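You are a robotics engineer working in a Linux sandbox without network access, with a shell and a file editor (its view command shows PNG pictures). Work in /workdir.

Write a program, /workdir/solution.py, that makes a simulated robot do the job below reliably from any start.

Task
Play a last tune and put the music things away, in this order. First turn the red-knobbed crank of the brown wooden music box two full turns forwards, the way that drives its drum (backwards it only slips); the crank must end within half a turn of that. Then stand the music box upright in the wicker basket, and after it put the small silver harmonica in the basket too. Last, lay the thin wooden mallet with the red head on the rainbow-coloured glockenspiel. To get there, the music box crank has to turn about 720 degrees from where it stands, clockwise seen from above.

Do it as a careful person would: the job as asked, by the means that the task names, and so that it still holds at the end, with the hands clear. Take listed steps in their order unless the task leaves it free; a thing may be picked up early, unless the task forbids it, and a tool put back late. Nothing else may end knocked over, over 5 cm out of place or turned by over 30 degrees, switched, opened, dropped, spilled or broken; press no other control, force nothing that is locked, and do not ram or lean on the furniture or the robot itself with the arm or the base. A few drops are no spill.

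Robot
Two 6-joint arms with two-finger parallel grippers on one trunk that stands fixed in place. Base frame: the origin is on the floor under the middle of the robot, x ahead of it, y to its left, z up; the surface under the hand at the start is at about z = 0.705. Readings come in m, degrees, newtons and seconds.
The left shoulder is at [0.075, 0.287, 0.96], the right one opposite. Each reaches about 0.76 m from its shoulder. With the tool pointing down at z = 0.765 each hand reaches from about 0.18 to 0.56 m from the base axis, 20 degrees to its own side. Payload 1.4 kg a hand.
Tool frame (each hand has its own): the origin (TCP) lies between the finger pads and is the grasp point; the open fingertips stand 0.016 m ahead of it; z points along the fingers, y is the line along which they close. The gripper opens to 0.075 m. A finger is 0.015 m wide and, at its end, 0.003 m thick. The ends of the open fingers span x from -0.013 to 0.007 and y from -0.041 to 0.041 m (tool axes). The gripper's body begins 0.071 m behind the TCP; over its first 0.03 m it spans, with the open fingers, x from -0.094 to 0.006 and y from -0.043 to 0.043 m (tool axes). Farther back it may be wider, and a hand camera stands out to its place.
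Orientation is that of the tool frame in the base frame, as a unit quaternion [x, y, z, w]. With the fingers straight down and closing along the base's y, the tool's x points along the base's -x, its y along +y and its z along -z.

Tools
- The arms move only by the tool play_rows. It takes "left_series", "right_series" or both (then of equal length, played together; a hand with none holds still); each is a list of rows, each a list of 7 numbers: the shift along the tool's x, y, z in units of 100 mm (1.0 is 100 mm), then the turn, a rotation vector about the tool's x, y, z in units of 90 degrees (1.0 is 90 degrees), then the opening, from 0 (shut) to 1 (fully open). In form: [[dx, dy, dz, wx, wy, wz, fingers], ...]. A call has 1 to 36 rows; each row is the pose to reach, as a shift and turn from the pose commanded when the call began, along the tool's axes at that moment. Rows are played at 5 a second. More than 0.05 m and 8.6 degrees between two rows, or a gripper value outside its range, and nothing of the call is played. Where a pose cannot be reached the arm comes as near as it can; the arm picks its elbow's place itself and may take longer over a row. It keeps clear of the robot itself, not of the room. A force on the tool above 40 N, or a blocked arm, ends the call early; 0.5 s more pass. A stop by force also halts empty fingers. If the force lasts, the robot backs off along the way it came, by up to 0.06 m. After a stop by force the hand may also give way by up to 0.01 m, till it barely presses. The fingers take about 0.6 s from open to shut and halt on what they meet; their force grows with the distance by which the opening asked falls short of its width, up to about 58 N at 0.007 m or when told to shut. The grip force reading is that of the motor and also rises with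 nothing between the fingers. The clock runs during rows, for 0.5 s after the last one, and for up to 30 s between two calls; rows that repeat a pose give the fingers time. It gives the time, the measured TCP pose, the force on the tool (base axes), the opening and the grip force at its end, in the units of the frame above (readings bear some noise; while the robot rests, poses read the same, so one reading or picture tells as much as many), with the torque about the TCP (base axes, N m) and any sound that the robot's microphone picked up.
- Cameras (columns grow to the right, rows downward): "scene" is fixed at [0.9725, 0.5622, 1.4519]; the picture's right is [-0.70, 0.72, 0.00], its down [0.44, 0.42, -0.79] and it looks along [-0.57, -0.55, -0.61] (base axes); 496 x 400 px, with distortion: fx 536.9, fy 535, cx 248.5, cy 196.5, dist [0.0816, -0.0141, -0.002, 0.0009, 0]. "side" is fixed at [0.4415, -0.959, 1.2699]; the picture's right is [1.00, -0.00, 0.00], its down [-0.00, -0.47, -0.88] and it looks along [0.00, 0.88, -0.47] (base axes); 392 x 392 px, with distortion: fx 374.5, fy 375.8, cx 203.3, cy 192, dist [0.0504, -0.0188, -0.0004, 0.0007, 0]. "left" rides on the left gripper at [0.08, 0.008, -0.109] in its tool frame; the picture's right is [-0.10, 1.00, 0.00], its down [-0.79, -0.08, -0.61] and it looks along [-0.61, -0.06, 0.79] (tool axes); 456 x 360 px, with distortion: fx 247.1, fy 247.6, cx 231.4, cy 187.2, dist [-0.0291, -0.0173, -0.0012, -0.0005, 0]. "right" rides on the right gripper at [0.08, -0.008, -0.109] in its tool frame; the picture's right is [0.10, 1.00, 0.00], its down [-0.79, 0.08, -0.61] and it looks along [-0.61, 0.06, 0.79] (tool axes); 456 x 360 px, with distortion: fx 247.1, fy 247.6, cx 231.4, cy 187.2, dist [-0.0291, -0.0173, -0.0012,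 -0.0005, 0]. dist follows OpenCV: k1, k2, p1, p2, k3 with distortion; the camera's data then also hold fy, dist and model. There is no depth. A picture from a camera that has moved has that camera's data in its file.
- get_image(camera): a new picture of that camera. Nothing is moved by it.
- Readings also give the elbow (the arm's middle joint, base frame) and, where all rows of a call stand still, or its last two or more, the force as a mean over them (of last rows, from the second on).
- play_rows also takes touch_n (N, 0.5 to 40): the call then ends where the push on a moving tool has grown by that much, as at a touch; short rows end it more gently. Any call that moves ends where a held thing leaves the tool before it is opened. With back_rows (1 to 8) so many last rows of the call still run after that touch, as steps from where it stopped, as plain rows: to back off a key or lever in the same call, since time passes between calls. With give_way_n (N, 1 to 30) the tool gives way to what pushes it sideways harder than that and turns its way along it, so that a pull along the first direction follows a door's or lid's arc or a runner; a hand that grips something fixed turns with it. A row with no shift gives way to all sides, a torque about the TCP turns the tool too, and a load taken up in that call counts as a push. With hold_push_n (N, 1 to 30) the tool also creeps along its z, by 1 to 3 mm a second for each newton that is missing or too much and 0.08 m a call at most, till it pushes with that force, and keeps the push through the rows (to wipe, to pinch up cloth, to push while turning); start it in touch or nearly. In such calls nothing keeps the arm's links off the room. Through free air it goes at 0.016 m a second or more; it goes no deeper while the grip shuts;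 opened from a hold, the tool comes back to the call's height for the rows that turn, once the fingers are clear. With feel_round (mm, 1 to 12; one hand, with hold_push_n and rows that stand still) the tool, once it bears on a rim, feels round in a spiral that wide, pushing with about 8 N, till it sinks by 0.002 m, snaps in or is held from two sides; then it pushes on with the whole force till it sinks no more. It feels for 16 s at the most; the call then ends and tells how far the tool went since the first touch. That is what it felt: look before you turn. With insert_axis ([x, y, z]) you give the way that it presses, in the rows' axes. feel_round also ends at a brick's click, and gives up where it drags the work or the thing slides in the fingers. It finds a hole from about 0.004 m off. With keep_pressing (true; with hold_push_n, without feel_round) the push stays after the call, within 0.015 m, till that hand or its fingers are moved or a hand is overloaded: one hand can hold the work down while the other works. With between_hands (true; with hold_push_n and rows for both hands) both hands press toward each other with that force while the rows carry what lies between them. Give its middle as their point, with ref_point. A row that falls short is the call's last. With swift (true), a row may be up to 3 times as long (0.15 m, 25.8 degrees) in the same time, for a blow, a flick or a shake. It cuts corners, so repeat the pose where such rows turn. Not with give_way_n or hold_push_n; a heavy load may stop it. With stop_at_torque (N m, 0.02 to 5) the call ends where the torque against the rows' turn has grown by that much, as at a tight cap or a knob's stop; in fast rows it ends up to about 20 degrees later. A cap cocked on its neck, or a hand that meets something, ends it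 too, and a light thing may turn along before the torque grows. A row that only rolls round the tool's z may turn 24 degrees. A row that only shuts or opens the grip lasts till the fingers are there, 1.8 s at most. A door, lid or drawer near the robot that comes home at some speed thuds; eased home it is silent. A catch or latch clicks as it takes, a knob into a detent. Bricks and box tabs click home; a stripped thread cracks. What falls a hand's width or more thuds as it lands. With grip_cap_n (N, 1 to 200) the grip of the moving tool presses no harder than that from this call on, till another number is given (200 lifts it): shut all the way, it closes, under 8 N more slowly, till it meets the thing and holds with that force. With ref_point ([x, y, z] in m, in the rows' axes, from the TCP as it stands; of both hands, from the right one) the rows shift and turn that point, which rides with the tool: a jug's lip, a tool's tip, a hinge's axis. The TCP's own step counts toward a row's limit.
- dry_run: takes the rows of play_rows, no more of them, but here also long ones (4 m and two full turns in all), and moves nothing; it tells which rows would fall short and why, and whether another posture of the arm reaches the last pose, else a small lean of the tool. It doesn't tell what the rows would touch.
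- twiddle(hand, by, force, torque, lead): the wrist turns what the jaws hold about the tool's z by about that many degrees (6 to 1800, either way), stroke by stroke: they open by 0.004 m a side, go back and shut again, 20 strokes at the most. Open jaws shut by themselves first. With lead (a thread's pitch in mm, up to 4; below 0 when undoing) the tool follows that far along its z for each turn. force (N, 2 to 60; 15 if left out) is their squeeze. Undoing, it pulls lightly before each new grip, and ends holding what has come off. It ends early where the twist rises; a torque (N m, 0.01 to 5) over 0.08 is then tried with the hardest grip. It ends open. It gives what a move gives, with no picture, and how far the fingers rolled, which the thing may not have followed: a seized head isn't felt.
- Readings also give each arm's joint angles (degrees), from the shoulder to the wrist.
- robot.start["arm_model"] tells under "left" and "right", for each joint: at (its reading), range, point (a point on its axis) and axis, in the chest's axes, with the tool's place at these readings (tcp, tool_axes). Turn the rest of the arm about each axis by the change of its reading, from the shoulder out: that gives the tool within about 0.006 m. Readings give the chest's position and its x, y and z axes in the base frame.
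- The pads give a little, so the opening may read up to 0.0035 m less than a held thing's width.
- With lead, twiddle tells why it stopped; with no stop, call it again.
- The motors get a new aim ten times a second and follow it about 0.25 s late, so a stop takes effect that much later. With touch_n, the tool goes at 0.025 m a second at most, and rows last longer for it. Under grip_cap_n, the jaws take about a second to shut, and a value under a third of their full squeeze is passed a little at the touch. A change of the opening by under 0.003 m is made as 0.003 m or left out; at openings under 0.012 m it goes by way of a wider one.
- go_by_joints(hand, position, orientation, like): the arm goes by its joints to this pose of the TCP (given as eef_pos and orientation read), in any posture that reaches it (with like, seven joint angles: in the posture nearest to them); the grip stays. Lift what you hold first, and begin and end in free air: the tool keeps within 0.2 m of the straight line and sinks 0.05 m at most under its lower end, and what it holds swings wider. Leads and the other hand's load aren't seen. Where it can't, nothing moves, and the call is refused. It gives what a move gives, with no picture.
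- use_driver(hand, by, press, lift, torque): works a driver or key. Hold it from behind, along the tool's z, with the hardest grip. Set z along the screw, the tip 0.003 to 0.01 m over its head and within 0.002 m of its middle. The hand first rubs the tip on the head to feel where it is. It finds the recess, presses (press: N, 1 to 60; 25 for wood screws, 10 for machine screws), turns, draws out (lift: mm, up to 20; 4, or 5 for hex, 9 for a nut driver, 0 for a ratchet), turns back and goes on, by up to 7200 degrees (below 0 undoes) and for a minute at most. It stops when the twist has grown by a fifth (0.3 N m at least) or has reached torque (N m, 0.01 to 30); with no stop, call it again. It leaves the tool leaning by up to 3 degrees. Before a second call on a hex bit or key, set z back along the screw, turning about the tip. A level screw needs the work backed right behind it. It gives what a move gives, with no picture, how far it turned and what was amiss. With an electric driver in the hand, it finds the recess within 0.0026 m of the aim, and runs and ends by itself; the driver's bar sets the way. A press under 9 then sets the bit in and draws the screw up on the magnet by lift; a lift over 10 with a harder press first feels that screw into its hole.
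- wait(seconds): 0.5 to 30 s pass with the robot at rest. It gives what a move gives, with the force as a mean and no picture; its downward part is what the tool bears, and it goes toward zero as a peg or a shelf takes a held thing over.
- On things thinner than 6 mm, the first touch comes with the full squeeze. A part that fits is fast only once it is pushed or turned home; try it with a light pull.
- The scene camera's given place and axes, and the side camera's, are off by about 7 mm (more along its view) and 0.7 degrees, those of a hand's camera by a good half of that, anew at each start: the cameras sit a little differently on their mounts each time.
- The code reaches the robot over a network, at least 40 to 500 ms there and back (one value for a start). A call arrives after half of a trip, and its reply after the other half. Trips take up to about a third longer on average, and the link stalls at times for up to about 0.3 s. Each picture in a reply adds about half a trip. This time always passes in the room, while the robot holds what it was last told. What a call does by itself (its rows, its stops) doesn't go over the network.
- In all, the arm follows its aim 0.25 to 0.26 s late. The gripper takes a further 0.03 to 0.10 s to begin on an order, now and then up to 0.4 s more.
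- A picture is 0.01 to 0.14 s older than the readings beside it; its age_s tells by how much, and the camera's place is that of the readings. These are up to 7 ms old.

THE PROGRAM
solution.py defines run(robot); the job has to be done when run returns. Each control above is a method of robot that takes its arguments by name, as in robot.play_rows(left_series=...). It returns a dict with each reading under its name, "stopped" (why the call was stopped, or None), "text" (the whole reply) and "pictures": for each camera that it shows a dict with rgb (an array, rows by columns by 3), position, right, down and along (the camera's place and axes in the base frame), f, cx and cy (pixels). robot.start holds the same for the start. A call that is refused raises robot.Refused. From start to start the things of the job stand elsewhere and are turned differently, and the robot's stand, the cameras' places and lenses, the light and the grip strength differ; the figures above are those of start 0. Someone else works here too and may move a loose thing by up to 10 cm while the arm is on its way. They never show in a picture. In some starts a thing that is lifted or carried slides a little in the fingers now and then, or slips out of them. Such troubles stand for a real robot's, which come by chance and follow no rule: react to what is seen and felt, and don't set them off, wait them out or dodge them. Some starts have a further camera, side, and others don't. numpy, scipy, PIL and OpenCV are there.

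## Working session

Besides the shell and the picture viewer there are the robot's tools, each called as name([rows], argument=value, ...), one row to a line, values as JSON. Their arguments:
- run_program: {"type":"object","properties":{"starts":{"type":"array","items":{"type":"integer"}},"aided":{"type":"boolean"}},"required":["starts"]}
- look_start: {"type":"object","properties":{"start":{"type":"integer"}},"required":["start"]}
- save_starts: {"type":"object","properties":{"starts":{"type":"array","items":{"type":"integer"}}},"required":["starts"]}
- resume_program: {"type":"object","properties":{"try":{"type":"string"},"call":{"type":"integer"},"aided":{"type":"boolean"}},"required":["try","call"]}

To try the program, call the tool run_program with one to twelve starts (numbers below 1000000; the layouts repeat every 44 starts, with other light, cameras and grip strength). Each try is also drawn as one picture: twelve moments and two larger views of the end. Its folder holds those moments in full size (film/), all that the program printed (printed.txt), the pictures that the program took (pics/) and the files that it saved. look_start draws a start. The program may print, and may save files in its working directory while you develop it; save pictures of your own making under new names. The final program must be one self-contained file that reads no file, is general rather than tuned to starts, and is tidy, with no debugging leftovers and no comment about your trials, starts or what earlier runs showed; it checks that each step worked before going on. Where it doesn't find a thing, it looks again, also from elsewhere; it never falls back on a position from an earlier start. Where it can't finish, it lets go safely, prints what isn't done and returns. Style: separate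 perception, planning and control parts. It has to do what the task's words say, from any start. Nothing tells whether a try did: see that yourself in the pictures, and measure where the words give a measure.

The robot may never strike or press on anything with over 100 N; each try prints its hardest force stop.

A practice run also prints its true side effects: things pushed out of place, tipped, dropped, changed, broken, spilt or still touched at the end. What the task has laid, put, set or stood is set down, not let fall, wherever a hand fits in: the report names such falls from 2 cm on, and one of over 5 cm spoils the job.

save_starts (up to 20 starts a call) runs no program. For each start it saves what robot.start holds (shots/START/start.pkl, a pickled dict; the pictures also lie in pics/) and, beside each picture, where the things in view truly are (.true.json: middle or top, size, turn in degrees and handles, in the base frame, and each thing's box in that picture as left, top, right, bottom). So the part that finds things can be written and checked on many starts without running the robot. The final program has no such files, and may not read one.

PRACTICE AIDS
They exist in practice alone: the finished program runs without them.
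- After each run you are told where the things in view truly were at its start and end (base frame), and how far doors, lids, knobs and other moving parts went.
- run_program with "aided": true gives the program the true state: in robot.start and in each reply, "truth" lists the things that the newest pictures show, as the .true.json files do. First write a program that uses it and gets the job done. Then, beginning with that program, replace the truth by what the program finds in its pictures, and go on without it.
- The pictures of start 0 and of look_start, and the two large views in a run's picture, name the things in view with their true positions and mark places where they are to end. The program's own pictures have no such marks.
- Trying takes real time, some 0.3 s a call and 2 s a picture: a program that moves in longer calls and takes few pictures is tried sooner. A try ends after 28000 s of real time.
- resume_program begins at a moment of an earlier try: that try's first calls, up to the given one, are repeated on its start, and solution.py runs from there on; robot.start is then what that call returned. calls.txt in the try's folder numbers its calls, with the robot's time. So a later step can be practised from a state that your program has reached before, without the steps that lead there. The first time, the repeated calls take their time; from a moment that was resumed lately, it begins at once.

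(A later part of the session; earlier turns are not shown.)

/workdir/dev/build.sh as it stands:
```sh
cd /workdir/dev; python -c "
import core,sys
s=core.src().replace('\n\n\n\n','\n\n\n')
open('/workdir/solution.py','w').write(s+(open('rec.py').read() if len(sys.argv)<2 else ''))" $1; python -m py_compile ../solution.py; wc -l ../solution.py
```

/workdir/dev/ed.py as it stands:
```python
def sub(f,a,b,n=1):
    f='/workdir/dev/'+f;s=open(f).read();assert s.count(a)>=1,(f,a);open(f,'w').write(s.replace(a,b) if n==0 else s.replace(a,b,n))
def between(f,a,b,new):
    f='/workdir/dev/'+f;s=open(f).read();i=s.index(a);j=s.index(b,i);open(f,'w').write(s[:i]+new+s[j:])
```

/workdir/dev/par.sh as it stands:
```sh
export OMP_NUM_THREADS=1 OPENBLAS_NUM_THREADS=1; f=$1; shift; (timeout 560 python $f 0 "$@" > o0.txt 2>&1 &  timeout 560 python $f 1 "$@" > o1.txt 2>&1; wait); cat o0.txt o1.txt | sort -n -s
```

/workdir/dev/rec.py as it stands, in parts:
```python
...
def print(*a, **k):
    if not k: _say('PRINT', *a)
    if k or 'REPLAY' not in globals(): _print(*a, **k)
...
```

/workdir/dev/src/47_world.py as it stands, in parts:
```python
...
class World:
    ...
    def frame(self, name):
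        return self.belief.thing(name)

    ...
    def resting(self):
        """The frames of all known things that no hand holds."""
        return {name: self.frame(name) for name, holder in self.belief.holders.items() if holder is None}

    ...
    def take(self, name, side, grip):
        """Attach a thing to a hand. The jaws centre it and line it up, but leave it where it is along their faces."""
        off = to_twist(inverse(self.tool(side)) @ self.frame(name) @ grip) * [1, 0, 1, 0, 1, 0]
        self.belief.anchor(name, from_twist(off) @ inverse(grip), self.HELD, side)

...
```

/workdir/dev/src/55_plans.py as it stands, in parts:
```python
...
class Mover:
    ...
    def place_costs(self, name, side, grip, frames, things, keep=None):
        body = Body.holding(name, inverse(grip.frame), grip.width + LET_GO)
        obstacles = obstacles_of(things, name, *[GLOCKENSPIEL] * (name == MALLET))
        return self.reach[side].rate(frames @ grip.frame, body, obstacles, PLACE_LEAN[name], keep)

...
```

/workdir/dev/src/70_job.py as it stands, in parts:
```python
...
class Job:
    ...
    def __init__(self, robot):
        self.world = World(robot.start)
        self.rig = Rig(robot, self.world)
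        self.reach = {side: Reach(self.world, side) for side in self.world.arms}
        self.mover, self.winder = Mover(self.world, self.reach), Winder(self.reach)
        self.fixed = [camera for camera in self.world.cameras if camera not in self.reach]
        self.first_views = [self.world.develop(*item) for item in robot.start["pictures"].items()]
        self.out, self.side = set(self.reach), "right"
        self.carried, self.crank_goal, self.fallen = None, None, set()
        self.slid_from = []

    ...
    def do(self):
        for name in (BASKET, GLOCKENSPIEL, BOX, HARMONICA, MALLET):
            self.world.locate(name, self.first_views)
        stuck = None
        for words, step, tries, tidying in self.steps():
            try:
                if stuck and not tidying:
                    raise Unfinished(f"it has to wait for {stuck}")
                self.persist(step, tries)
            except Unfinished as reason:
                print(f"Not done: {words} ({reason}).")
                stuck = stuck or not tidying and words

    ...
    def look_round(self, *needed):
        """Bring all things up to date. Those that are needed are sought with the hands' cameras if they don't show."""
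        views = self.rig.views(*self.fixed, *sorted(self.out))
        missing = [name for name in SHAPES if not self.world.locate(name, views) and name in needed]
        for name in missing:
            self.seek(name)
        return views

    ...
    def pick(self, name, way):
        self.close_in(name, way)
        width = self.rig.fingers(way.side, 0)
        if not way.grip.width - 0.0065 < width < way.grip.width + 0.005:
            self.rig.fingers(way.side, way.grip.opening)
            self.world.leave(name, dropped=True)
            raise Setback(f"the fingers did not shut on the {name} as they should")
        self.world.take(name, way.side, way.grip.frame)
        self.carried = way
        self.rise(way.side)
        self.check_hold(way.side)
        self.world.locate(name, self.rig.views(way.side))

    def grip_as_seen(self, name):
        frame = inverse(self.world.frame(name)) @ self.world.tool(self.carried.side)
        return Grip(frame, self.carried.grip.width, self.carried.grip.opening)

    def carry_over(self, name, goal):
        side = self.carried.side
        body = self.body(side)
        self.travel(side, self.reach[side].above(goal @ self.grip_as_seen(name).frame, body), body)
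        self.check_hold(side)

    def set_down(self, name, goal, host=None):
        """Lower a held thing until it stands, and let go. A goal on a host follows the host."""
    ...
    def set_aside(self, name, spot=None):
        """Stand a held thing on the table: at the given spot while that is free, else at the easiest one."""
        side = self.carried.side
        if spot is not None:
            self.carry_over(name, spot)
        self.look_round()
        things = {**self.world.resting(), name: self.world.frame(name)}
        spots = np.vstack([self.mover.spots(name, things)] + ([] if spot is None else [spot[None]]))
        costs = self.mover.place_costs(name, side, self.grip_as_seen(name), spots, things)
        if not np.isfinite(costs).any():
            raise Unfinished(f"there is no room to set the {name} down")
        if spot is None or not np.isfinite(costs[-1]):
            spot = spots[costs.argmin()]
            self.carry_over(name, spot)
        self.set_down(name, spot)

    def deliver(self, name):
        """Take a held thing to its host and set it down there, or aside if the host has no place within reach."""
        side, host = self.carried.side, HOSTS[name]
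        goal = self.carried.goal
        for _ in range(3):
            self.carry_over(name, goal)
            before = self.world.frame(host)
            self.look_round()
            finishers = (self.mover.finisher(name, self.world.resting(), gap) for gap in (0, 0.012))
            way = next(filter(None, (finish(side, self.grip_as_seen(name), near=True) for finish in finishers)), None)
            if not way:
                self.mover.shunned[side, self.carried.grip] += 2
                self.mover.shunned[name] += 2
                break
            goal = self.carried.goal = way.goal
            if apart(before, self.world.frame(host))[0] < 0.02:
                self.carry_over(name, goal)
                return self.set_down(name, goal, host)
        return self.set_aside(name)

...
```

```bash
cd /workdir; cat dev/src/50_reach.py; cat dev/fake.py; cat dev/rec.py
```

```text
# ======================================================================================
# Planning: how the hand gets somewhere
# ======================================================================================

CRUISE = TABLE + BASKET_HEIGHT + 0.035
LEAST_BEND, MOST_LEAN = 33 * DEG, 60 * DEG


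def heights(frames, points):
    return frames[..., 2, :3] @ points.T + frames[..., 2, 3:]


@dataclass
class Body:
    """A hand with its load, in the tool frame: balls on its surface, and the points on which it would stand."""
    balls: np.ndarray
    feet: np.ndarray
    load: np.ndarray = None

    @staticmethod
    def empty(opening):
        return Body(hand_balls(opening), finger_tips(opening))

    @staticmethod
    def holding(name, load, opening):
        points = carry(load, slab_points(SLABS[name][:1 if name == BOX else None], 0.04))
        return Body(np.vstack([hand_balls(opening), as_balls(points)]),
                    np.vstack([finger_tips(opening), carry(load, slab_points(SLABS[name]))]), load)

    def lowest(self, tools):
        return (heights(tools, self.balls[:, :3]) - self.balls[:, 3]).min(-1)


def clearance(tools, balls, obstacles, far=0.04):
    """The smallest gap between the balls and the cuboids for each tool frame, counted up to a limit."""
    flat = tools.reshape(-1, 4, 4)
    points, radii = np.c_[balls[:, :3], np.ones(len(balls))].T.astype(np.float32), balls[:, 3].astype(np.float32)
    places = (flat[:, :3].reshape(-1, 4).astype(np.float32) @ points).reshape(len(flat), 3, len(balls))
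    low, high = (places - radii).min(2) - far, (places + radii).max(2) + far
    gaps = np.full(len(flat), far)
    for frame, half in obstacles:
        extent = np.abs(frame[:3, :3]) @ half
        near = ((low < frame[:3, 3] + extent) & (high > frame[:3, 3] - extent)).all(1)
        if near.any():
            local = (inverse(frame) @ flat[near]).astype(np.float32)
            square = sum(np.maximum(np.abs(local[:, k] @ points) - np.float32(half[k]), 0) ** 2 for k in range(3))
            gaps[near] = np.minimum(gaps[near], (np.sqrt(square) - radii).min(1))
    return gaps.reshape(tools.shape[:-2])


def gap_cost(gap):
    cost = np.clip((0.032 - gap) / 0.014, 0, None) ** 2 + np.clip((0.01 - gap) / 0.0015, 0, None)
    return np.where(gap > 0.002, cost, np.inf)


def pivoted(frames, point, axis, angle):
    return shift(point) @ turn(axis, angle) @ shift(-point) @ frames


class Reach:
    """Postures and paths of one arm, in true joint angles."""

    def __init__(self, world, side):
        self.world, self.side, self.arm = world, side, world.arms[side]

    def limits(self):
        error = self.world.belief.error(self.side)
        return self.arm.low + error, self.arm.high + error

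    def overstretched(self, joints):
        """Whether the elbow is too straight, or the forearm's end bent down too far."""
        low, high = self.limits()
        return (joints[..., 2] < low[2] + LEAST_BEND) | (joints[..., 3] > high[3] - 5 * DEG)

    def margin(self, joints):
        """How far the joints are from the limits that leaning does not relieve; negative if out of reach."""
        low, high = self.limits()
        high[3] = np.inf
        return np.where(self.overstretched(joints), -1, np.minimum(joints - low, high - joints).min(-1))

    def stance(self, tools, feet, most=MOST_LEAN):
        """Lean tool frames outward just as far as the arm needs to reach them, with the feet staying in
        their place and at their height. Returns the frames and the leans, infinite where more is needed."""
        flat = tools.reshape(-1, 4, 4).copy()
        leans = np.where(self.overstretched(self.arm.solve(flat)), np.inf, 0)

        def leaning(frames, angle):
            middle = carry(frames, [feet.mean(0)])[:, 0]
            leaned = pivoted(frames, middle, np.cross(unit((middle - self.arm.points[0]) * [1, 1, 0]), Z), angle)
            leaned[:, 2, 3] += heights(frames, feet).min(1) - heights(leaned, feet).min(1)
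            return leaned

        short = np.flatnonzero(leans)
        short = short[~self.overstretched(self.arm.solve(leaning(flat[short], most)))]
        if len(short):
            leans[short] = most
            for step in most / 2 ** np.arange(1, np.log2(most / DEG) + 1):
                leans[short] -= step * ~self.overstretched(self.arm.solve(leaning(flat[short], leans[short] - step)))
            flat[short] = leaning(flat[short], leans[short])
        return flat.reshape(tools.shape), leans.reshape(tools.shape[:-2])

    def column(self, tools, body, shares, most=MOST_LEAN):
        """Frames straight above the given ones, at these shares of the way up to cruising height."""
        rise = np.maximum(CRUISE - body.lowest(tools), 0)[..., None] * shares
        return self.stance(shift(rise[..., None] * Z) @ tools[..., None, :, :], body.feet, most)

    def rate(self, tools, body, obstacles, lean_limits, keep=None):
        """What it costs to come down to each tool frame from above, or infinity, given the easy and the greatest
        lean at the bottom. The way down is only checked for so many of the best."""
        costs = np.zeros(len(tools))
        bottom, way_down = ([0.0], lean_limits, None), ([0.25, 0.5, 0.75, 1.0], (35 * DEG, MOST_LEAN), keep)
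        for shares, (easy, most), count in (bottom, way_down):
            order = np.argsort(costs)[:count]
            order, total = order[np.isfinite(costs[order])], np.full(len(tools), np.inf)
            frames, leans = self.column(tools[order], body, np.array(shares), most)
            margin, lean = self.margin(self.arm.solve(frames)).min(1), leans.max(1) / easy
            fine = margin > 3 * DEG
            gap = np.minimum(clearance(frames[fine], body.balls, obstacles),
                             clearance(shift(self.arm.motor(frames[fine])), MOTOR_BALL, obstacles)).min(1)
            cost = lean[fine] ** 2 + np.clip(1 - margin[fine] / (12 * DEG), 0, 1) ** 2 + gap_cost(gap)
            total[order[fine]] = np.maximum(costs[order[fine]], cost)
            costs = total
        return costs

    def along(self, tools, body):
        """Joint angles for a row of tool frames."""
        return self.arm.solve(self.stance(tools, body.feet)[0])

    def above(self, tool, body):
        return self.arm.solve(self.column(tool, body, np.ones(1))[0][0])

    def transit(self, goal, body):
        """A path to the given joint angles that stays at cruising height and keeps the load upright."""
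        share = np.linspace(0, 1, 25)[1:-1]
        tools = self.arm.pose(self.world.joints(self.side) * (1 - share[:, None]) + goal * share[:, None])
        if body.load is not None:
            up = (tools @ body.load)[:, :3, 2]
            tools = pivoted(tools, tools[:, :3, 3], unit(np.cross(up, Z)), np.arccos(up[:, 2].clip(-1, 1)))
        tools[:, 2, 3] += np.maximum(CRUISE - body.lowest(tools), 0)
        arches = shift(np.multiply.outer(np.outer([0, 0.03, 0.06, 0.1], np.sqrt(np.sin(np.pi * share))), Z)) @ tools
        arches = self.stance(arches, body.feet)[0]
        best = np.argmax(clearance(arches, body.balls, TRUNK, 0.03).sum(1).round(3))
        return np.vstack([self.arm.solve(arches[best]), goal])

    def parked(self):
        side = np.sign(self.arm.points[0, 1])
        return self.arm.solve(shift([0.2, 0.56 * side, 1.0]) @ downward(60 * DEG * side))

    def vantage(self, point, distance):
        """Joint angles from which the hand's camera has a point well in view, at about this distance."""
        away = point - self.arm.points[0]
        bearing = np.arctan2(away[1], away[0])
        radius, height, tilt = grid(np.arange(0.22, 0.56, 0.02), np.arange(0.9, 1.15, 0.03),
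                                    np.arange(-20, 61, 5) * DEG)
        tools = level(*self.arm.points[0, :2], 0, bearing) @ shift(vector(radius, 0, height)) @ downward(0, tilt)
        joints, body = self.arm.solve(tools), Body.empty(FULL_OPENING)
        ray = carry(inverse(tools), [point])[:, 0] - [0.08, 0, -0.109]
        cost = ((np.arctan2(-ray[:, 0], ray[:, 2]) / DEG - 20) / 8) ** 2 + (tilt / (40 * DEG)) ** 2
        cost += ((np.linalg.norm(ray, axis=1) - distance) / 0.05) ** 2
        fine = (self.margin(joints) > 5 * DEG) & (body.lowest(tools) > CRUISE)
        fine &= clearance(tools, body.balls, TRUNK) > 0.03
        return joints[np.argmin(np.where(fine, cost, np.inf))]
# kinematic stand-in to shake out code errors: ideal arm, no pictures (locate is stubbed)
from p1 import *
core.use(globals(),'60','70')
def go(s):
    d=load(s);T=truth(s)
    class Rb:
        start=d
        class Refused(Exception): pass
        def __init__(r): r.T={h:from_axes(Rotation.from_quat(d[h+'_orientation']).as_matrix().T,d[h+'_eef_pos']) for h in('left','right')};r.w={h:.075 for h in r.T};r.n=0;r.rows=0
        def play_rows(r,grip_cap_n=None,**k):
            (h,rows),=k.items();h=h.split('_')[0];R=np.array(rows);F=from_twist(R[:,:6]/Rig.ROW_UNITS);a,b=apart(np.vstack([np.eye(4)[None],F[:-1]]),F);r.n+=1;r.rows+=len(R)
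            assert a.max()<.05 and b.max()<8.6*DEG and len(R)<=36,(a.max(),b.max())
            r.T[h]=r.T[h]@F[-1];r.w[h]=R[-1,6]*.075 or J.grip.width
            return {'stopped':None,'text':'',**{k:v for h in r.T for k,v in{h+'_orientation':Rotation.from_matrix(r.T[h][:3,:3]).as_quat(),h+'_eef_pos':r.T[h][:3,3],h+'_gripper_width':r.w[h]}.items()}}
    rb=Rb();J=Job(rb);W=J.world;W.belief=Belief(W.arms,W.cameras);W.feel(d);W.seen_bare[:]=1;W.crank=0.
    for n,k in TN.items(): W.belief.anchor(n,tframe(T[k]),lying(.001,1));W.footprints.append(carry(W.frame(n),slab_points(SLABS[n]))[:,:2])
    W.locate=lambda *a,**k:True;J.rig.views=lambda *c:[];W.read_crank=lambda v,m:True
    tc=J.turn_crank;ci=J.close_in;o=[]
    def t(st): tc(st);W.crank=st.cranks[-1]+Winder.LAG;o.append('%s%.0f'%(st.side[0],W.crank/DEG))
    def c(n,w): J.grip=w.grip;ci(n,w);o.append('%s %s%d:%.1f'%(n[:4],w.side[0],(gi(n,w.grip) if w.grip not in PUSHES else -1),w.cost))
    J.turn_crank=t;J.close_in=c;t0=time.time();J.do();print(s,*o,'calls',rb.n,'rows',rb.rows,'%.0fs'%(time.time()-t0),flush=True)
for s in ([int(a) for a in sys.argv[2:]] or range(44))[int(sys.argv[1])::2]: go(s)


# ---- development only ----
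import pickle, time, sys, traceback
_OUT = open('trace.txt', 'w') if 'REPLAY' not in globals() else sys.stdout
_TN = {BOX:'music box',BASKET:'wicker basket',HARMONICA:'harmonica',MALLET:'glockenspiel mallet',GLOCKENSPIEL:'toy glockenspiel'}
class _Rec:
    def __init__(s, r): s.r, s.start, s.Refused, s.log, s.truth = r, r.start, r.Refused, [], {}
    def __getattr__(s, k):
        def f(**a):
            try: o = getattr(s.r, k)(**a)
            except s.r.Refused as e: s.log.append((k, a, str(e))); raise
            s.log.append((k, a, o))
            for t in o.get('truth', []): s.truth[t['name']] = t
            return o
        return f
_R = None
def _say(*a): print('%3d' % len(_R.log), *a, file=_OUT, flush=True)
def _f(F): return '(%.3f %.3f %.3f %.0f)' % (*F[:3, 3], yaw_of(F) / DEG)
def _hook(cls, name, show):
    if not hasattr(cls, name): return
    g = getattr(cls, name)
    def h(self, *a, **k):
        t = time.process_time()
        o = g(self, *a, **k); m = show(self, o, *a, **k); t = time.process_time() - t
        if m: _say(name, m, '[%.0fs]' % t if t > 3 and cls is not Job else '')
        return o
    setattr(cls, name, h)
def _way(n, w): return 'None' if not w else '%s %s g%s%s cost %.1f %s' % (n, w.side, [i for i, g in enumerate(GRIPS[n]) if g is w.grip], '' if w.approach is None or np.allclose(w.approach, w.grip.frame) else '*', w.cost, _f(w.goal))
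_M = []
def _m(self, o, b, v, n, rough): _M.append('%s%s %.2f/%.1f' % (v.camera[:2], '!' if rough else '', *o))
def _loc(self, o, n, views, **k):
    t = _R.truth.get(_TN[n]); m = ' '.join(_M[:len(views)]) + (' +%d' % (len(_M) - len(views)) if len(_M) > len(views) else ''); _M.clear()
    if n not in self.belief.anchors: return n + ' unknown'
    F = self.frame(n); return '%s %s %s %s %s' % (n[:5], 'ok' if o else 'UNSEEN', _f(F), m, 'true (%.3f %.3f %.0f)' % (*t['centre'][:2], t['yaw']) if t else '')
_hook(World, '_match', _m); _hook(World, 'locate', _loc)
_hook(World, 'read_crank', lambda s, o, *a: '%s %s true %s' % (o, s.crank is not None and round(s.crank / DEG), _R.truth.get('music box crank', {}).get('now')))
_hook(Mover, 'transfer', lambda s, o, n, t: _way(n, o)); _hook(Mover, 'basket_aid', lambda s, o, *a: _way(BASKET, o))
_hook(Mover, 'push', lambda s, o, n, t: o and _way(n, o))
_hook(Winder, 'stroke', lambda s, o, *a: o and '%s %.0f..%.0f flip %.0f' % (o.side, o.cranks[0] / DEG, o.cranks[-1] / DEG, o.flip))
_hook(Rig, 'fingers', lambda s, o, side, w, **k: '%s ask %.4f got %.4f' % (side, w, o))
def _fol(s, o, side, path, *a, **k):
    T = s.world.arms[side].pose(np.asarray(path)[-1]); N = s.world.tool(side); r = _R.log[-1][2]
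    return '%s to %s lean %.0f el %.0f off %s F %s w %.4f' % (side[0], _f(T), 180 - tilt_of(T) / DEG, r[side + '_joint angles'][3], ((N - T)[:3, 3] * 1000).round().astype(int).tolist(), np.round(r[side + '_wrist_force']).astype(int).tolist(), r[side + '_gripper_width'])
_hook(Rig, 'follow', _fol)
_print = print
def print(*a, **k):
    if not k: _say('PRINT', *a)
    if k or 'REPLAY' not in globals(): _print(*a, **k)
_run = run
def run(robot):
    global _R
    _R = _Rec(robot)
    if '_NOSIDE' in globals(): _R.start = dict(robot.start, pictures={k: v for k, v in robot.start['pictures'].items() if k != 'side'})
    try: _run(_R)
    finally:
        if 'REPLAY' not in globals(): pickle.dump((_R.start, _R.log), open('log.pkl', 'wb')); _say('cpu %.0f' % time.process_time())
```

```bash
cd /workdir/dev; cat > e7.py <<'EOF'
from ed import *
f='src/70_job.py'
sub(f,"self.carried, self.crank_goal, self.fallen = None, None, set()\n        self.slid_from = []",
 "self.carried, self.taken_from, self.crank_goal = None, None, None\n        self.fallen, self.slid_from = set(), []")
sub(f,"            except Unfinished as reason:\n                print(f\"Not done","            except Exception as reason:  # whatever it is, the hands still have to let go and leave\n                print(f\"Not done")
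sub(f,"        self.world.take(name, way.side, way.grip.frame)\n        self.carried = way\n",
 "        self.carried, self.taken_from = way, self.world.frame(name)\n        self.world.take(name, way.side, way.grip.frame)\n")
between(f,'        """Stand a held thing on the table: at the given','    def deliver(','''        """Stand a held thing on the table: at the given spot while that is free, else at the easiest one,
        else where it came from."""
        side = self.carried.side
        if spot is not None:
            self.carry_over(name, spot)
        self.look_round()
        things = {**self.world.resting(), name: self.world.frame(name)}
        spots = np.vstack([self.mover.spots(name, things)] + ([] if spot is None else [spot[None]]))
        costs = self.mover.place_costs(name, side, self.grip_as_seen(name), spots, things)
        if spot is None or not np.isfinite(costs[-1]):
            spot = spots[costs.argmin()] if np.isfinite(costs).any() else self.taken_from
            self.carry_over(name, spot)
        self.set_down(name, spot)

''')
EOF
python e7.py; bash build.sh; bash par.sh fake.py 0 1 15 40 23 9
```

```text
2067 ../solution.py
0 r-126 r-293 r-484 r-657 r-720 bask l45:0.0 musi l0:1.9 harm l22:5.0 mall r1:0.0 calls 73 rows 774 30s
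1 musi r3:35.5 l-173 l-347 l-532 l-708 bask l53:0.7 musi l3:6.8 harm l2:3.4 bask l53:0.7 mall r0:0.5 calls 96 rows 1012 22s
9 r-102 r-287 r-460 r-646 r-720 bask l58:0.4 musi r4:6.5 musi l4:3.6 harm l12:1.5 bask l54:1.8 mall r0:0.0 calls 102 rows 1005 23s
15 r-114 r-299 r-472 r-657 r-720 musi l4:0.9 harm l-1:3.4 harm l11:2.0 mall r13:0.3 calls 67 rows 774 16s
23 r-167 r-341 r-526 r-697 r-720 musi r3:6.9 musi l0:2.7 harm l20:1.9 mall r0:0.4 calls 75 rows 851 12s
40 r-167 r-341 r-532 r-702 r-720 bask l0:0.5 musi r2:7.4 musi l3:4.3 harm l1:5.8 bask l0:0.6 mall r1:0.2 calls 98 rows 1050 27s
```

run_program(starts=[1012,1013,1014,1015,1016,1017,1018,1019,1020,1021,1022,1023])

```text
start 1012: the program ran to its end; ended at 310 s after 157 calls; force stops 0; side effects: none; picture: runs/021_start1012/film.png
truly, at the start (base frame, m): music box crank middle [0.365, -0.095, 0.812], turned to -0.0 degrees (shut 0.0, open 360.0); music box middle [0.341, -0.149, 0.744], turned 56.0 degrees; basket top [0.569, 0.172, 0.713], turned 49.0 degrees; harmonica middle [0.26, 0.149, 0.715], turned -14.0 degrees; wicker basket middle [0.569, 0.172, 0.77], turned 49.0 degrees; glockenspiel mallet middle [0.318, -0.415, 0.713], turned 100.0 degrees; toy glockenspiel middle [0.46, -0.384, 0.718], turned -90.0 degrees; music box drum middle [0.328, -0.149, 0.769], turned to 0.0 degrees (shut 0.0, open 360.0); blue stacking ring middle [0.585, -0.214, 0.714], turned -90.0 degrees
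truly, at the end (base frame, m): music box crank middle [0.565, 0.09, 0.82], turned to 718.0 degrees (shut 0.0, open 360.0); music box middle [0.512, 0.118, 0.752], turned -40.0 degrees; basket top [0.569, 0.172, 0.713], turned 49.0 degrees; harmonica middle [0.567, 0.227, 0.723], turned -130.0 degrees; wicker basket middle [0.569, 0.172, 0.77], turned 49.0 degrees; glockenspiel mallet middle [0.46, -0.366, 0.738], turned -90.0 degrees; toy glockenspiel middle [0.46, -0.384, 0.718], turned -90.0 degrees
truly, parts that move: music box crank turns from 0 (shut) to 360 (open) degrees: -0 at the start, -0 to 718 on the way, 718 at the end; music box drum turns from 0 (shut) to 360 (open) degrees: 0 at the start, 0 to 40 on the way, 40 at the end; left birch drawer slides from 0 (shut) to 304 (open) mm: 0 at the start, 0 to 0 on the way, 0 at the end; middle birch drawer slides from 0 (shut) to 304 (open) mm: 0 at the start, 0 to 0 on the way, 0 at the end; shape sorter lid turns from 0 (shut) to 115 (open) degrees: -0 at the start, -0 to -0 on the way, -0 at the end

start 1013: the program ran to its end; ended at 460 s after 223 calls; force stops 0; side effects: none; picture: runs/021_start1013/film.png
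truly, at the start (base frame, m): music box crank middle [0.624, 0.038, 0.812], turned to -0.0 degrees (shut 0.0, open 360.0); music box middle [0.635, -0.02, 0.744], turned 90.0 degrees; basket top [0.82, 0.282, 0.713], turned -26.0 degrees; harmonica middle [0.374, 0.313, 0.715], turned 146.0 degrees; wicker basket middle [0.82, 0.282, 0.77], turned -26.0 degrees; glockenspiel mallet middle [0.511, -0.15, 0.713], turned 70.0 degrees; toy glockenspiel middle [0.655, -0.24, 0.718], turned -90.0 degrees; middle birch drawer middle [0.481, -0.278, 0.591], slid to 0.0 (shut 0.0, open 0.304); music box drum middle [0.624, -0.027, 0.769], turned to 0.0 degrees (shut 0.0, open 360.0); green hexagon block middle [0.803, -0.299, 0.724], turned -39.0 degrees; blue cylinder block middle [0.803, -0.193, 0.724], turned -73.0 degrees
truly, at the end (base frame, m): music box crank middle [0.878, 0.26, 0.82], turned to 712.6 degrees (shut 0.0, open 360.0); music box middle [0.818, 0.26, 0.752], turned -13.0 degrees; basket top [0.81, 0.271, 0.713], turned -29.0 degrees; harmonica middle [0.727, 0.349, 0.723], turned -119.0 degrees; wicker basket middle [0.81, 0.271, 0.77], turned -29.0 degrees; glockenspiel mallet middle [0.652, -0.222, 0.738], turned -88.0 degrees; toy glockenspiel middle [0.655, -0.24, 0.718], turned -90.0 degrees
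truly, parts that move: music box crank turns from 0 (shut) to 360 (open) degrees: -0 at the start, -0 to 714.8 on the way, 712.6 at the end; middle birch drawer slides from 0 (shut) to 304 (open) mm: 0 at the start, 0 to 0 on the way, 0 at the end; music box drum turns from 0 (shut) to 360 (open) degrees: 0 at the start, 0 to 39.7 on the way, 39.7 at the end; left birch drawer slides from 0 (shut) to 304 (open) mm: 0 at the start, 0 to 0 on the way, 0 at the end; top grey drawer slides from 0 (shut) to 296 (open) mm: 0 at the start, 0 to 0 on the way, 0 at the end; shape sorter lid turns from 0 (shut) to 115 (open) degrees: -0 at the start, -0 to -0 on the way, -0 at the end

start 1014: the program ran to its end; ended at 240 s after 123 calls; force stops 0; side effects: none; picture: runs/021_start1014/film.png
truly, at the start (base frame, m): music box crank middle [0.45, 0.228, 0.812], turned to -0.0 degrees (shut 0.0, open 360.0); music box middle [0.463, 0.17, 0.744], turned 92.0 degrees; basket top [0.6, 0.435, 0.713], turned 0.0 degrees; harmonica middle [0.375, 0.489, 0.715], turned 78.0 degrees; wicker basket middle [0.6, 0.435, 0.77], turned 0.0 degrees; glockenspiel mallet middle [0.421, -0.153, 0.713], turned -74.0 degrees; toy glockenspiel middle [0.56, -0.105, 0.718], turned -90.0 degrees; middle birch drawer middle [0.481, -0.328, 0.591], slid to 0.0 (shut 0.0, open 0.304); music box drum middle [0.452, 0.163, 0.769], turned to 0.0 degrees (shut 0.0, open 360.0); green hexagon block middle [0.708, -0.164, 0.724], turned -39.0 degrees; yellow triangle block middle [0.735, -0.108, 0.724], turned -56.0 degrees; blue cylinder block middle [0.708, -0.058, 0.724], turned -73.0 degrees
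truly, at the end (base frame, m): music box crank middle [0.6, 0.472, 0.82], turned to 714.0 degrees (shut 0.0, open 360.0); music box middle [0.542, 0.458, 0.752], turned -1.0 degrees; harmonica middle [0.685, 0.407, 0.723], turned 16.0 degrees; wicker basket middle [0.6, 0.435, 0.77], turned 0.0 degrees; glockenspiel mallet middle [0.562, -0.124, 0.738], turned 91.0 degrees; toy glockenspiel middle [0.56, -0.105, 0.718], turned -90.0 degrees; music box drum middle [0.535, 0.47, 0.777], turned to 39.7 degrees (shut 0.0, open 360.0)
truly, parts that move: music box crank turns from 0 (shut) to 360 (open) degrees: -0 at the start, -0 to 714 on the way, 714 at the end; middle birch drawer slides from 0 (shut) to 304 (open) mm: 0 at the start, 0 to 0 on the way, 0 at the end; music box drum turns from 0 (shut) to 360 (open) degrees: 0 at the start, 0 to 39.7 on the way, 39.7 at the end; left birch drawer slides from 0 (shut) to 304 (open) mm: 0 at the start, 0 to 0 on the way, 0 at the end; top grey drawer slides from 0 (shut) to 296 (open) mm: 0 at the start, 0 to 0 on the way, 0 at the end; middle grey drawer slides from 0 (shut) to 296 (open) mm: 0 at the start, 0 to 0 on the way, 0 at the end; shape sorter lid turns from 0 (shut) to 115 (open) degrees: -0 at the start, -0 to -0 on the way, -0 at the end

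start 1015: the program ran to its end; ended at 263 s after 135 calls; force stops 0; side effects: none; picture: runs/021_start1015/film.png
truly, at the start (base frame, m): music box crank middle [0.426, -0.11, 0.812], turned to -0.0 degrees (shut 0.0, open 360.0); music box middle [0.473, -0.074, 0.744], turned -153.0 degrees; basket top [0.645, 0.257, 0.713], turned 71.0 degrees; harmonica middle [0.347, 0.292, 0.715], turned -154.0 degrees; wicker basket middle [0.645, 0.257, 0.77], turned 71.0 degrees; glockenspiel mallet middle [0.289, -0.16, 0.713], turned 92.0 degrees; toy glockenspiel middle [0.493, -0.281, 0.718], turned -73.0 degrees; music box drum middle [0.484, -0.081, 0.769], turned to 0.0 degrees (shut 0.0, open 360.0)
truly, at the end (base frame, m): music box crank middle [0.556, 0.203, 0.82], turned to 733.5 degrees (shut 0.0, open 360.0); music box middle [0.612, 0.188, 0.752], turned 161.0 degrees; basket top [0.645, 0.257, 0.713], turned 71.0 degrees; harmonica middle [0.656, 0.332, 0.723], turned 69.0 degrees; wicker basket middle [0.645, 0.257, 0.77], turned 71.0 degrees; glockenspiel mallet middle [0.487, -0.264, 0.738], turned -73.0 degrees; toy glockenspiel middle [0.496, -0.28, 0.718], turned -72.0 degrees
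truly, parts that move: music box crank turns from 0 (shut) to 360 (open) degrees: -0 at the start, -0 to 733.5 on the way, 733.5 at the end; music box drum turns from 0 (shut) to 360 (open) degrees: 0 at the start, 0 to 40.7 on the way, 40.7 at the end; left birch drawer slides from 0 (shut) to 304 (open) mm: 0 at the start, 0 to 0 on the way, 0 at the end; middle birch drawer slides from 0 (shut) to 304 (open) mm: 0 at the start, 0 to 0 on the way, 0 at the end; shape sorter lid turns from 0 (shut) to 115 (open) degrees: -0 at the start, -0 to -0 on the way, -0 at the end; top grey drawer slides from 0 (shut) to 296 (open) mm: 0 at the start, 0 to 0 on the way, 0 at the end; middle grey drawer slides from 0 (shut) to 296 (open) mm: 0 at the start, 0 to 0 on the way, 0 at the end
Trying again: the harmonica is not where it was.

start 1016: the program ran to its end; ended at 269 s after 126 calls; force stops 0; side effects: none; picture: runs/021_start1016/film.png
truly, at the start (base frame, m): music box crank middle [0.526, -0.048, 0.812], turned to -0.0 degrees (shut 0.0, open 360.0); music box middle [0.549, 0.007, 0.744], turned -124.0 degrees; basket top [0.578, 0.318, 0.713], turned -8.0 degrees; harmonica middle [0.332, 0.255, 0.715], turned -94.0 degrees; wicker basket middle [0.578, 0.318, 0.77], turned -8.0 degrees; glockenspiel mallet middle [0.415, -0.162, 0.713], turned 82.0 degrees; toy glockenspiel middle [0.573, -0.208, 0.718], turned 83.0 degrees; music box drum middle [0.562, 0.007, 0.769], turned to 0.0 degrees (shut 0.0, open 360.0)
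truly, at the end (base frame, m): music box crank middle [0.498, 0.397, 0.82], turned to 723.3 degrees (shut 0.0, open 360.0); music box middle [0.498, 0.337, 0.752], turned 81.0 degrees; basket top [0.578, 0.318, 0.713], turned -8.0 degrees; harmonica middle [0.611, 0.317, 0.723], turned 25.0 degrees; wicker basket middle [0.578, 0.318, 0.77], turned -8.0 degrees; glockenspiel mallet middle [0.572, -0.195, 0.739], turned -97.0 degrees; toy glockenspiel middle [0.575, -0.208, 0.718], turned 84.0 degrees; music box drum middle [0.486, 0.332, 0.777], turned to 40.3 degrees (shut 0.0, open 360.0)
truly, parts that move: music box crank turns from 0 (shut) to 360 (open) degrees: -0 at the start, -0 to 724 on the way, 723.3 at the end; music box drum turns from 0 (shut) to 360 (open) degrees: 0 at the start, 0 to 40.3 on the way, 40.3 at the end; left birch drawer slides from 0 (shut) to 304 (open) mm: 0 at the start, 0 to 0 on the way, 0 at the end; shape sorter lid turns from 0 (shut) to 115 (open) degrees: -0 at the start, -0 to -0 on the way, -0 at the end; top grey drawer slides from 0 (shut) to 296 (open) mm: 0 at the start, 0 to 0 on the way, 0 at the end; middle birch drawer slides from 0 (shut) to 304 (open) mm: 0 at the start, 0 to 0 on the way, 0 at the end

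start 1017: the program ran to its end; ended at 519 s after 373 calls; force stops 0; side effects: none; picture: runs/021_start1017/film.png
truly, at the start (base frame, m): music box crank middle [0.512, -0.033, 0.812], turned to -0.0 degrees (shut 0.0, open 360.0); music box middle [0.453, -0.033, 0.744], turned -11.0 degrees; basket top [0.652, 0.269, 0.713], turned -93.0 degrees; harmonica middle [0.324, 0.242, 0.715], turned -96.0 degrees; wicker basket middle [0.652, 0.269, 0.77], turned -93.0 degrees; glockenspiel mallet middle [0.336, -0.296, 0.713], turned 52.0 degrees; toy glockenspiel middle [0.51, -0.287, 0.718], turned -90.0 degrees; music box drum middle [0.448, -0.021, 0.769], turned to 0.0 degrees (shut 0.0, open 360.0)
truly, at the end (base frame, m): music box crank middle [0.673, 0.391, 0.82], turned to 714.2 degrees (shut 0.0, open 360.0); music box middle [0.67, 0.332, 0.752], turned 74.0 degrees; harmonica middle [0.616, 0.204, 0.723], turned -77.0 degrees; wicker basket middle [0.652, 0.269, 0.77], turned -93.0 degrees; glockenspiel mallet middle [0.336, -0.296, 0.713], turned 52.0 degrees; toy glockenspiel middle [0.51, -0.287, 0.718], turned -90.0 degrees
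truly, parts that move: music box crank turns from 0 (shut) to 360 (open) degrees: -0 at the start, -0 to 714.2 on the way, 714.2 at the end; music box drum turns from 0 (shut) to 360 (open) degrees: 0 at the start, 0 to 39.7 on the way, 39.7 at the end; left birch drawer slides from 0 (shut) to 304 (open) mm: 0 at the start, 0 to 0 on the way, 0 at the end; middle birch drawer slides from 0 (shut) to 304 (open) mm: 0 at the start, 0 to 0 on the way, 0 at the end; shape sorter lid turns from 0 (shut) to 115 (open) degrees: -0 at the start, -0 to -0 on the way, -0 at the end; top grey drawer slides from 0 (shut) to 296 (open) mm: 0 at the start, 0 to 0 on the way, 0 at the end
Trying again: the mallet did not show.
Trying again: the mallet did not show.
Trying again: the mallet did not show.
Trying again: the mallet did not show.
Trying again: the mallet did not show.
Trying again: the mallet did not show.
Trying again: the mallet did not show.
Trying again: the mallet did not show.
Trying again: the mallet did not show.
Trying again: the mallet did not show.
Trying again: the mallet did not show.
Trying again: the mallet did not show.
Trying again: the mallet did not show.
Trying again: the mallet did not show.
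Not done: laying the mallet on the glockenspiel (the mallet did not show).

start 1018: the program ran to its end; ended at 268 s after 124 calls; force stops 0; side effects: none; picture: runs/021_start1018/film.png
truly, at the start (base frame, m): music box crank middle [0.554, 0.003, 0.812], turned to -0.0 degrees (shut 0.0, open 360.0); music box middle [0.495, -0.002, 0.744], turned -6.0 degrees; basket top [0.589, 0.358, 0.713], turned -80.0 degrees; harmonica middle [0.301, 0.409, 0.715], turned -96.0 degrees; wicker basket middle [0.589, 0.358, 0.77], turned -80.0 degrees; glockenspiel mallet middle [0.31, -0.006, 0.713], turned -109.0 degrees; toy glockenspiel middle [0.517, -0.262, 0.718], turned -68.0 degrees; music box drum middle [0.489, 0.01, 0.769], turned to 0.0 degrees (shut 0.0, open 360.0)
truly, at the end (base frame, m): music box crank middle [0.585, 0.244, 0.82], turned to 719.1 degrees (shut 0.0, open 360.0); music box middle [0.563, 0.299, 0.752], turned -80.0 degrees; basket top [0.589, 0.358, 0.713], turned -80.0 degrees; harmonica middle [0.608, 0.422, 0.723], turned -64.0 degrees; wicker basket middle [0.589, 0.358, 0.77], turned -80.0 degrees; glockenspiel mallet middle [0.507, -0.244, 0.738], turned -69.0 degrees; toy glockenspiel middle [0.521, -0.262, 0.718], turned -66.0 degrees
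truly, parts that move: music box crank turns from 0 (shut) to 360 (open) degrees: -0 at the start, -0 to 719.5 on the way, 719.1 at the end; music box drum turns from 0 (shut) to 360 (open) degrees: 0 at the start, 0 to 40 on the way, 40 at the end; shape sorter lid turns from 0 (shut) to 115 (open) degrees: -0 at the start, -0 to -0 on the way, -0 at the end; left birch drawer slides from 0 (shut) to 304 (open) mm: 0 at the start, 0 to 0 on the way, 0 at the end; top grey drawer slides from 0 (shut) to 296 (open) mm: 0 at the start, 0 to 0 on the way, 0 at the end; middle grey drawer slides from 0 (shut) to 296 (open) mm: 0 at the start, 0 to 0 on the way, 0 at the end; middle birch drawer slides from 0 (shut) to 304 (open) mm: 0 at the start, 0 to 0 on the way, 0 at the end

start 1019: the program ran to its end; ended at 335 s after 156 calls; force stops 0; side effects: none; picture: runs/021_start1019/film.png
truly, at the start (base frame, m): music box crank middle [0.433, -0.29, 0.812], turned to -0.0 degrees (shut 0.0, open 360.0); music box middle [0.46, -0.237, 0.744], turned -127.0 degrees; basket top [0.585, 0.253, 0.713], turned -15.0 degrees; harmonica middle [0.266, -0.02, 0.715], turned 160.0 degrees; wicker basket middle [0.585, 0.253, 0.77], turned -15.0 degrees; glockenspiel mallet middle [0.272, -0.329, 0.713], turned 134.0 degrees; toy glockenspiel middle [0.444, -0.452, 0.718], turned -81.0 degrees; music box drum middle [0.473, -0.238, 0.769], turned to 0.0 degrees (shut 0.0, open 360.0); blue stacking ring middle [0.585, -0.207, 0.714], turned -90.0 degrees; middle birch drawer middle [0.381, -0.278, 0.591], slid to 0.0 (shut 0.0, open 0.304)
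truly, at the end (base frame, m): music box crank middle [0.59, 0.298, 0.82], turned to 717.3 degrees (shut 0.0, open 360.0); music box middle [0.53, 0.301, 0.752], turned -15.0 degrees; harmonica middle [0.588, 0.211, 0.723], turned 178.0 degrees; wicker basket middle [0.585, 0.253, 0.77], turned -15.0 degrees; glockenspiel mallet middle [0.446, -0.469, 0.738], turned 99.0 degrees; toy glockenspiel middle [0.444, -0.452, 0.718], turned -81.0 degrees
truly, parts that move: music box crank turns from 0 (shut) to 360 (open) degrees: -0 at the start, -0.3 to 724.2 on the way, 717.3 at the end; music box drum turns from 0 (shut) to 360 (open) degrees: 0 at the start, 0 to 40.2 on the way, 40.2 at the end; middle birch drawer slides from 0 (shut) to 304 (open) mm: 0 at the start, 0 to 0 on the way, 0 at the end; shape sorter lid turns from 0 (shut) to 115 (open) degrees: -0 at the start, -0 to -0 on the way, -0 at the end; right birch drawer slides from 0 (shut) to 304 (open) mm: 0 at the start, 0 to 0 on the way, 0 at the end; small spray bottle trigger turns from 0 (shut) to 20 (open) degrees: -0 at the start, -0 to -0 on the way, -0 at the end; dial turns from 0 (shut) to 355 (open) degrees: 0 at the start, 0 to 0 on the way, 0 at the end
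Trying again: the music box is not where it was.

start 1020: the program ran to its end; ended at 339 s after 186 calls; force stops 0; side effects: none; picture: runs/021_start1020/film.png
truly, at the start (base frame, m): music box crank middle [0.534, -0.102, 0.812], turned to -0.0 degrees (shut 0.0, open 360.0); music box middle [0.569, -0.15, 0.744], turned 115.0 degrees; basket top [0.686, 0.213, 0.713], turned -75.0 degrees; harmonica middle [0.366, 0.143, 0.715], turned -80.0 degrees; wicker basket middle [0.686, 0.213, 0.77], turned -75.0 degrees; glockenspiel mallet middle [0.421, -0.248, 0.713], turned -82.0 degrees; toy glockenspiel middle [0.562, -0.426, 0.718], turned -66.0 degrees; music box drum middle [0.562, -0.161, 0.769], turned to 0.0 degrees (shut 0.0, open 360.0)
truly, at the end (base frame, m): music box crank middle [0.609, 0.254, 0.82], turned to 698.5 degrees (shut 0.0, open 360.0); music box middle [0.656, 0.292, 0.752], turned -163.0 degrees; basket top [0.683, 0.223, 0.713], turned -73.0 degrees; harmonica middle [0.714, 0.177, 0.723], turned -103.0 degrees; wicker basket middle [0.683, 0.223, 0.77], turned -73.0 degrees; glockenspiel mallet middle [0.568, -0.444, 0.738], turned 113.0 degrees; toy glockenspiel middle [0.562, -0.426, 0.718], turned -66.0 degrees
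truly, parts that move: music box crank turns from 0 (shut) to 360 (open) degrees: -0 at the start, -0 to 715.9 on the way, 698.5 at the end; music box drum turns from 0 (shut) to 360 (open) degrees: 0 at the start, 0 to 39.8 on the way, 39.8 at the end; middle birch drawer slides from 0 (shut) to 304 (open) mm: 0 at the start, 0 to 0 on the way, 0 at the end; left birch drawer slides from 0 (shut) to 304 (open) mm: 0 at the start, 0 to 0 on the way, 0 at the end; top grey drawer slides from 0 (shut) to 296 (open) mm: 0 at the start, 0 to 0 on the way, 0 at the end; shape sorter lid turns from 0 (shut) to 115 (open) degrees: -0 at the start, -0 to -0 on the way, -0 at the end

start 1021: the program ran to its end; ended at 460 s after 202 calls; force stops 0; side effects: none; picture: runs/021_start1021/film.png
truly, at the start (base frame, m): music box crank middle [0.45, -0.262, 0.812], turned to -0.0 degrees (shut 0.0, open 360.0); music box middle [0.503, -0.236, 0.744], turned -165.0 degrees; basket top [0.736, 0.156, 0.713], turned -80.0 degrees; harmonica middle [0.396, 0.044, 0.715], turned -95.0 degrees; wicker basket middle [0.736, 0.156, 0.77], turned -80.0 degrees; glockenspiel mallet middle [0.344, -0.24, 0.713], turned 73.0 degrees; toy glockenspiel middle [0.558, -0.46, 0.718], turned 61.0 degrees; music box drum middle [0.513, -0.245, 0.769], turned to 0.0 degrees (shut 0.0, open 360.0)
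truly, at the end (base frame, m): music box crank middle [0.749, 0.052, 0.82], turned to 695.3 degrees (shut 0.0, open 360.0); music box middle [0.718, 0.104, 0.752], turned -82.0 degrees; basket top [0.74, 0.156, 0.713], turned -82.0 degrees; harmonica middle [0.791, 0.228, 0.723], turned 99.0 degrees; wicker basket middle [0.74, 0.156, 0.77], turned -82.0 degrees; glockenspiel mallet middle [0.565, -0.445, 0.738], turned -120.0 degrees; toy glockenspiel middle [0.558, -0.46, 0.718], turned 61.0 degrees
truly, parts that move: music box crank turns from 0 (shut) to 360 (open) degrees: -0 at the start, -0 to 723 on the way, 695.3 at the end; music box drum turns from 0 (shut) to 360 (open) degrees: 0 at the start, 0 to 40.3 on the way, 40.3 at the end; middle birch drawer slides from 0 (shut) to 304 (open) mm: 0 at the start, 0 to 0 on the way, 0 at the end; shape sorter lid turns from 0 (shut) to 115 (open) degrees: -0 at the start, -0 to -0 on the way, -0 at the end; left birch drawer slides from 0 (shut) to 304 (open) mm: 0 at the start, 0 to 0 on the way, 0 at the end; small spray bottle trigger turns from 0 (shut) to 20 (open) degrees: -0 at the start, -0 to -0 on the way, -0 at the end; dial turns from 0 (shut) to 355 (open) degrees: 0 at the start, 0 to 0 on the way, 0 at the end

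start 1022: the program ran to its end; ended at 453 s after 229 calls; force stops 0; side effects: none; picture: runs/021_start1022/film.png
truly, at the start (base frame, m): music box crank middle [0.609, 0.038, 0.812], turned to -0.0 degrees (shut 0.0, open 360.0); music box middle [0.62, -0.02, 0.744], turned 90.0 degrees; basket top [0.686, 0.371, 0.713], turned 96.0 degrees; harmonica middle [0.35, 0.222, 0.715], turned -68.0 degrees; wicker basket middle [0.686, 0.371, 0.77], turned 96.0 degrees; glockenspiel mallet middle [0.418, -0.268, 0.713], turned 130.0 degrees; toy glockenspiel middle [0.64, -0.24, 0.718], turned -90.0 degrees; middle birch drawer middle [0.381, -0.278, 0.591], slid to 0.0 (shut 0.0, open 0.304); music box drum middle [0.609, -0.027, 0.769], turned to 0.0 degrees (shut 0.0, open 360.0); green hexagon block middle [0.788, -0.299, 0.724], turned -39.0 degrees; blue cylinder block middle [0.788, -0.193, 0.724], turned -73.0 degrees; sponge middle [0.535, -0.685, 0.721]; yellow triangle block middle [0.815, -0.243, 0.724], turned -56.0 degrees
truly, at the end (base frame, m): music box crank middle [0.621, 0.482, 0.82], turned to 720.1 degrees (shut 0.0, open 360.0); music box middle [0.638, 0.426, 0.752], turned 97.0 degrees; harmonica middle [0.737, 0.322, 0.723], turned -84.0 degrees; wicker basket middle [0.687, 0.371, 0.77], turned 96.0 degrees; glockenspiel mallet middle [0.643, -0.257, 0.738], turned 92.0 degrees; toy glockenspiel middle [0.64, -0.24, 0.718], turned -90.0 degrees; sponge middle [0.535, -0.685, 0.721]
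truly, parts that move: music box crank turns from 0 (shut) to 360 (open) degrees: -0 at the start, -2.1 to 741.7 on the way, 720.1 at the end; middle birch drawer slides from 0 (shut) to 304 (open) mm: 0 at the start, 0 to 0 on the way, 0 at the end; music box drum turns from 0 (shut) to 360 (open) degrees: 0 at the start, 0 to 41.6 on the way, 41.6 at the end; left birch drawer slides from 0 (shut) to 304 (open) mm: 0 at the start, 0 to 0 on the way, 0 at the end; top grey drawer slides from 0 (shut) to 296 (open) mm: 0 at the start, 0 to 0 on the way, 0 at the end; shape sorter lid turns from 0 (shut) to 115 (open) degrees: -0 at the start, -0 to -0 on the way, -0 at the end
Trying again: the knob is not where it was.
Trying again: the left arm was stopped in row 8 (left hand): the held thing left the tool; the commanded pose is now the measured one.
Trying again: the music box left the fingers.
Trying again: the left arm was stopped in row 7 (left hand): the held thing left the tool; the commanded pose is now the measured one.
Trying again: the music box left the fingers.

start 1023: the program ran to its end; ended at 393 s after 217 calls; force stops 0; side effects: none; picture: runs/021_start1023/film.png
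truly, at the start (base frame, m): music box crank middle [0.478, -0.15, 0.812], turned to -0.0 degrees (shut 0.0, open 360.0); music box middle [0.454, -0.204, 0.744], turned 55.0 degrees; basket top [0.53, 0.207, 0.713], turned -161.0 degrees; harmonica middle [0.287, -0.056, 0.715], turned -68.0 degrees; wicker basket middle [0.53, 0.207, 0.77], turned -161.0 degrees; glockenspiel mallet middle [0.359, -0.443, 0.713], turned 132.0 degrees; toy glockenspiel middle [0.51, -0.468, 0.718], turned -90.0 degrees; music box drum middle [0.441, -0.204, 0.769], turned to 0.0 degrees (shut 0.0, open 360.0)
truly, at the end (base frame, m): music box crank middle [0.418, 0.237, 0.82], turned to 706.1 degrees (shut 0.0, open 360.0); music box middle [0.453, 0.188, 0.752], turned 109.0 degrees; basket top [0.53, 0.207, 0.713], turned -161.0 degrees; harmonica middle [0.57, 0.224, 0.723], turned 49.0 degrees; wicker basket middle [0.53, 0.207, 0.77], turned -161.0 degrees; glockenspiel mallet middle [0.513, -0.487, 0.738], turned 92.0 degrees; toy glockenspiel middle [0.51, -0.468, 0.718], turned -90.0 degrees
truly, parts that move: music box crank turns from 0 (shut) to 360 (open) degrees: -0 at the start, -0 to 726 on the way, 706.1 at the end; music box drum turns from 0 (shut) to 360 (open) degrees: 0 at the start, 0 to 40.9 on the way, 40.9 at the end; middle birch drawer slides from 0 (shut) to 304 (open) mm: 0 at the start, 0 to 0 on the way, 0 at the end; left birch drawer slides from 0 (shut) to 304 (open) mm: 0 at the start, 0 to 0 on the way, 0 at the end; right birch drawer slides from 0 (shut) to 304 (open) mm: 0 at the start, 0 to 0 on the way, 0 at the end; shape sorter lid turns from 0 (shut) to 115 (open) degrees: -0 at the start, -0 to -0 on the way, -0 at the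 end
Trying again: the left arm was stopped in row 8 (left hand): the held thing left the tool; the commanded pose is now the measured one.
Trying again: the music box left the fingers.
Trying again: the music box is not where it was.
Trying again: the right arm was stopped in row 6 (right hand): the held thing left the tool; the commanded pose is now the measured one.
Trying again: the music box left the fingers.
```

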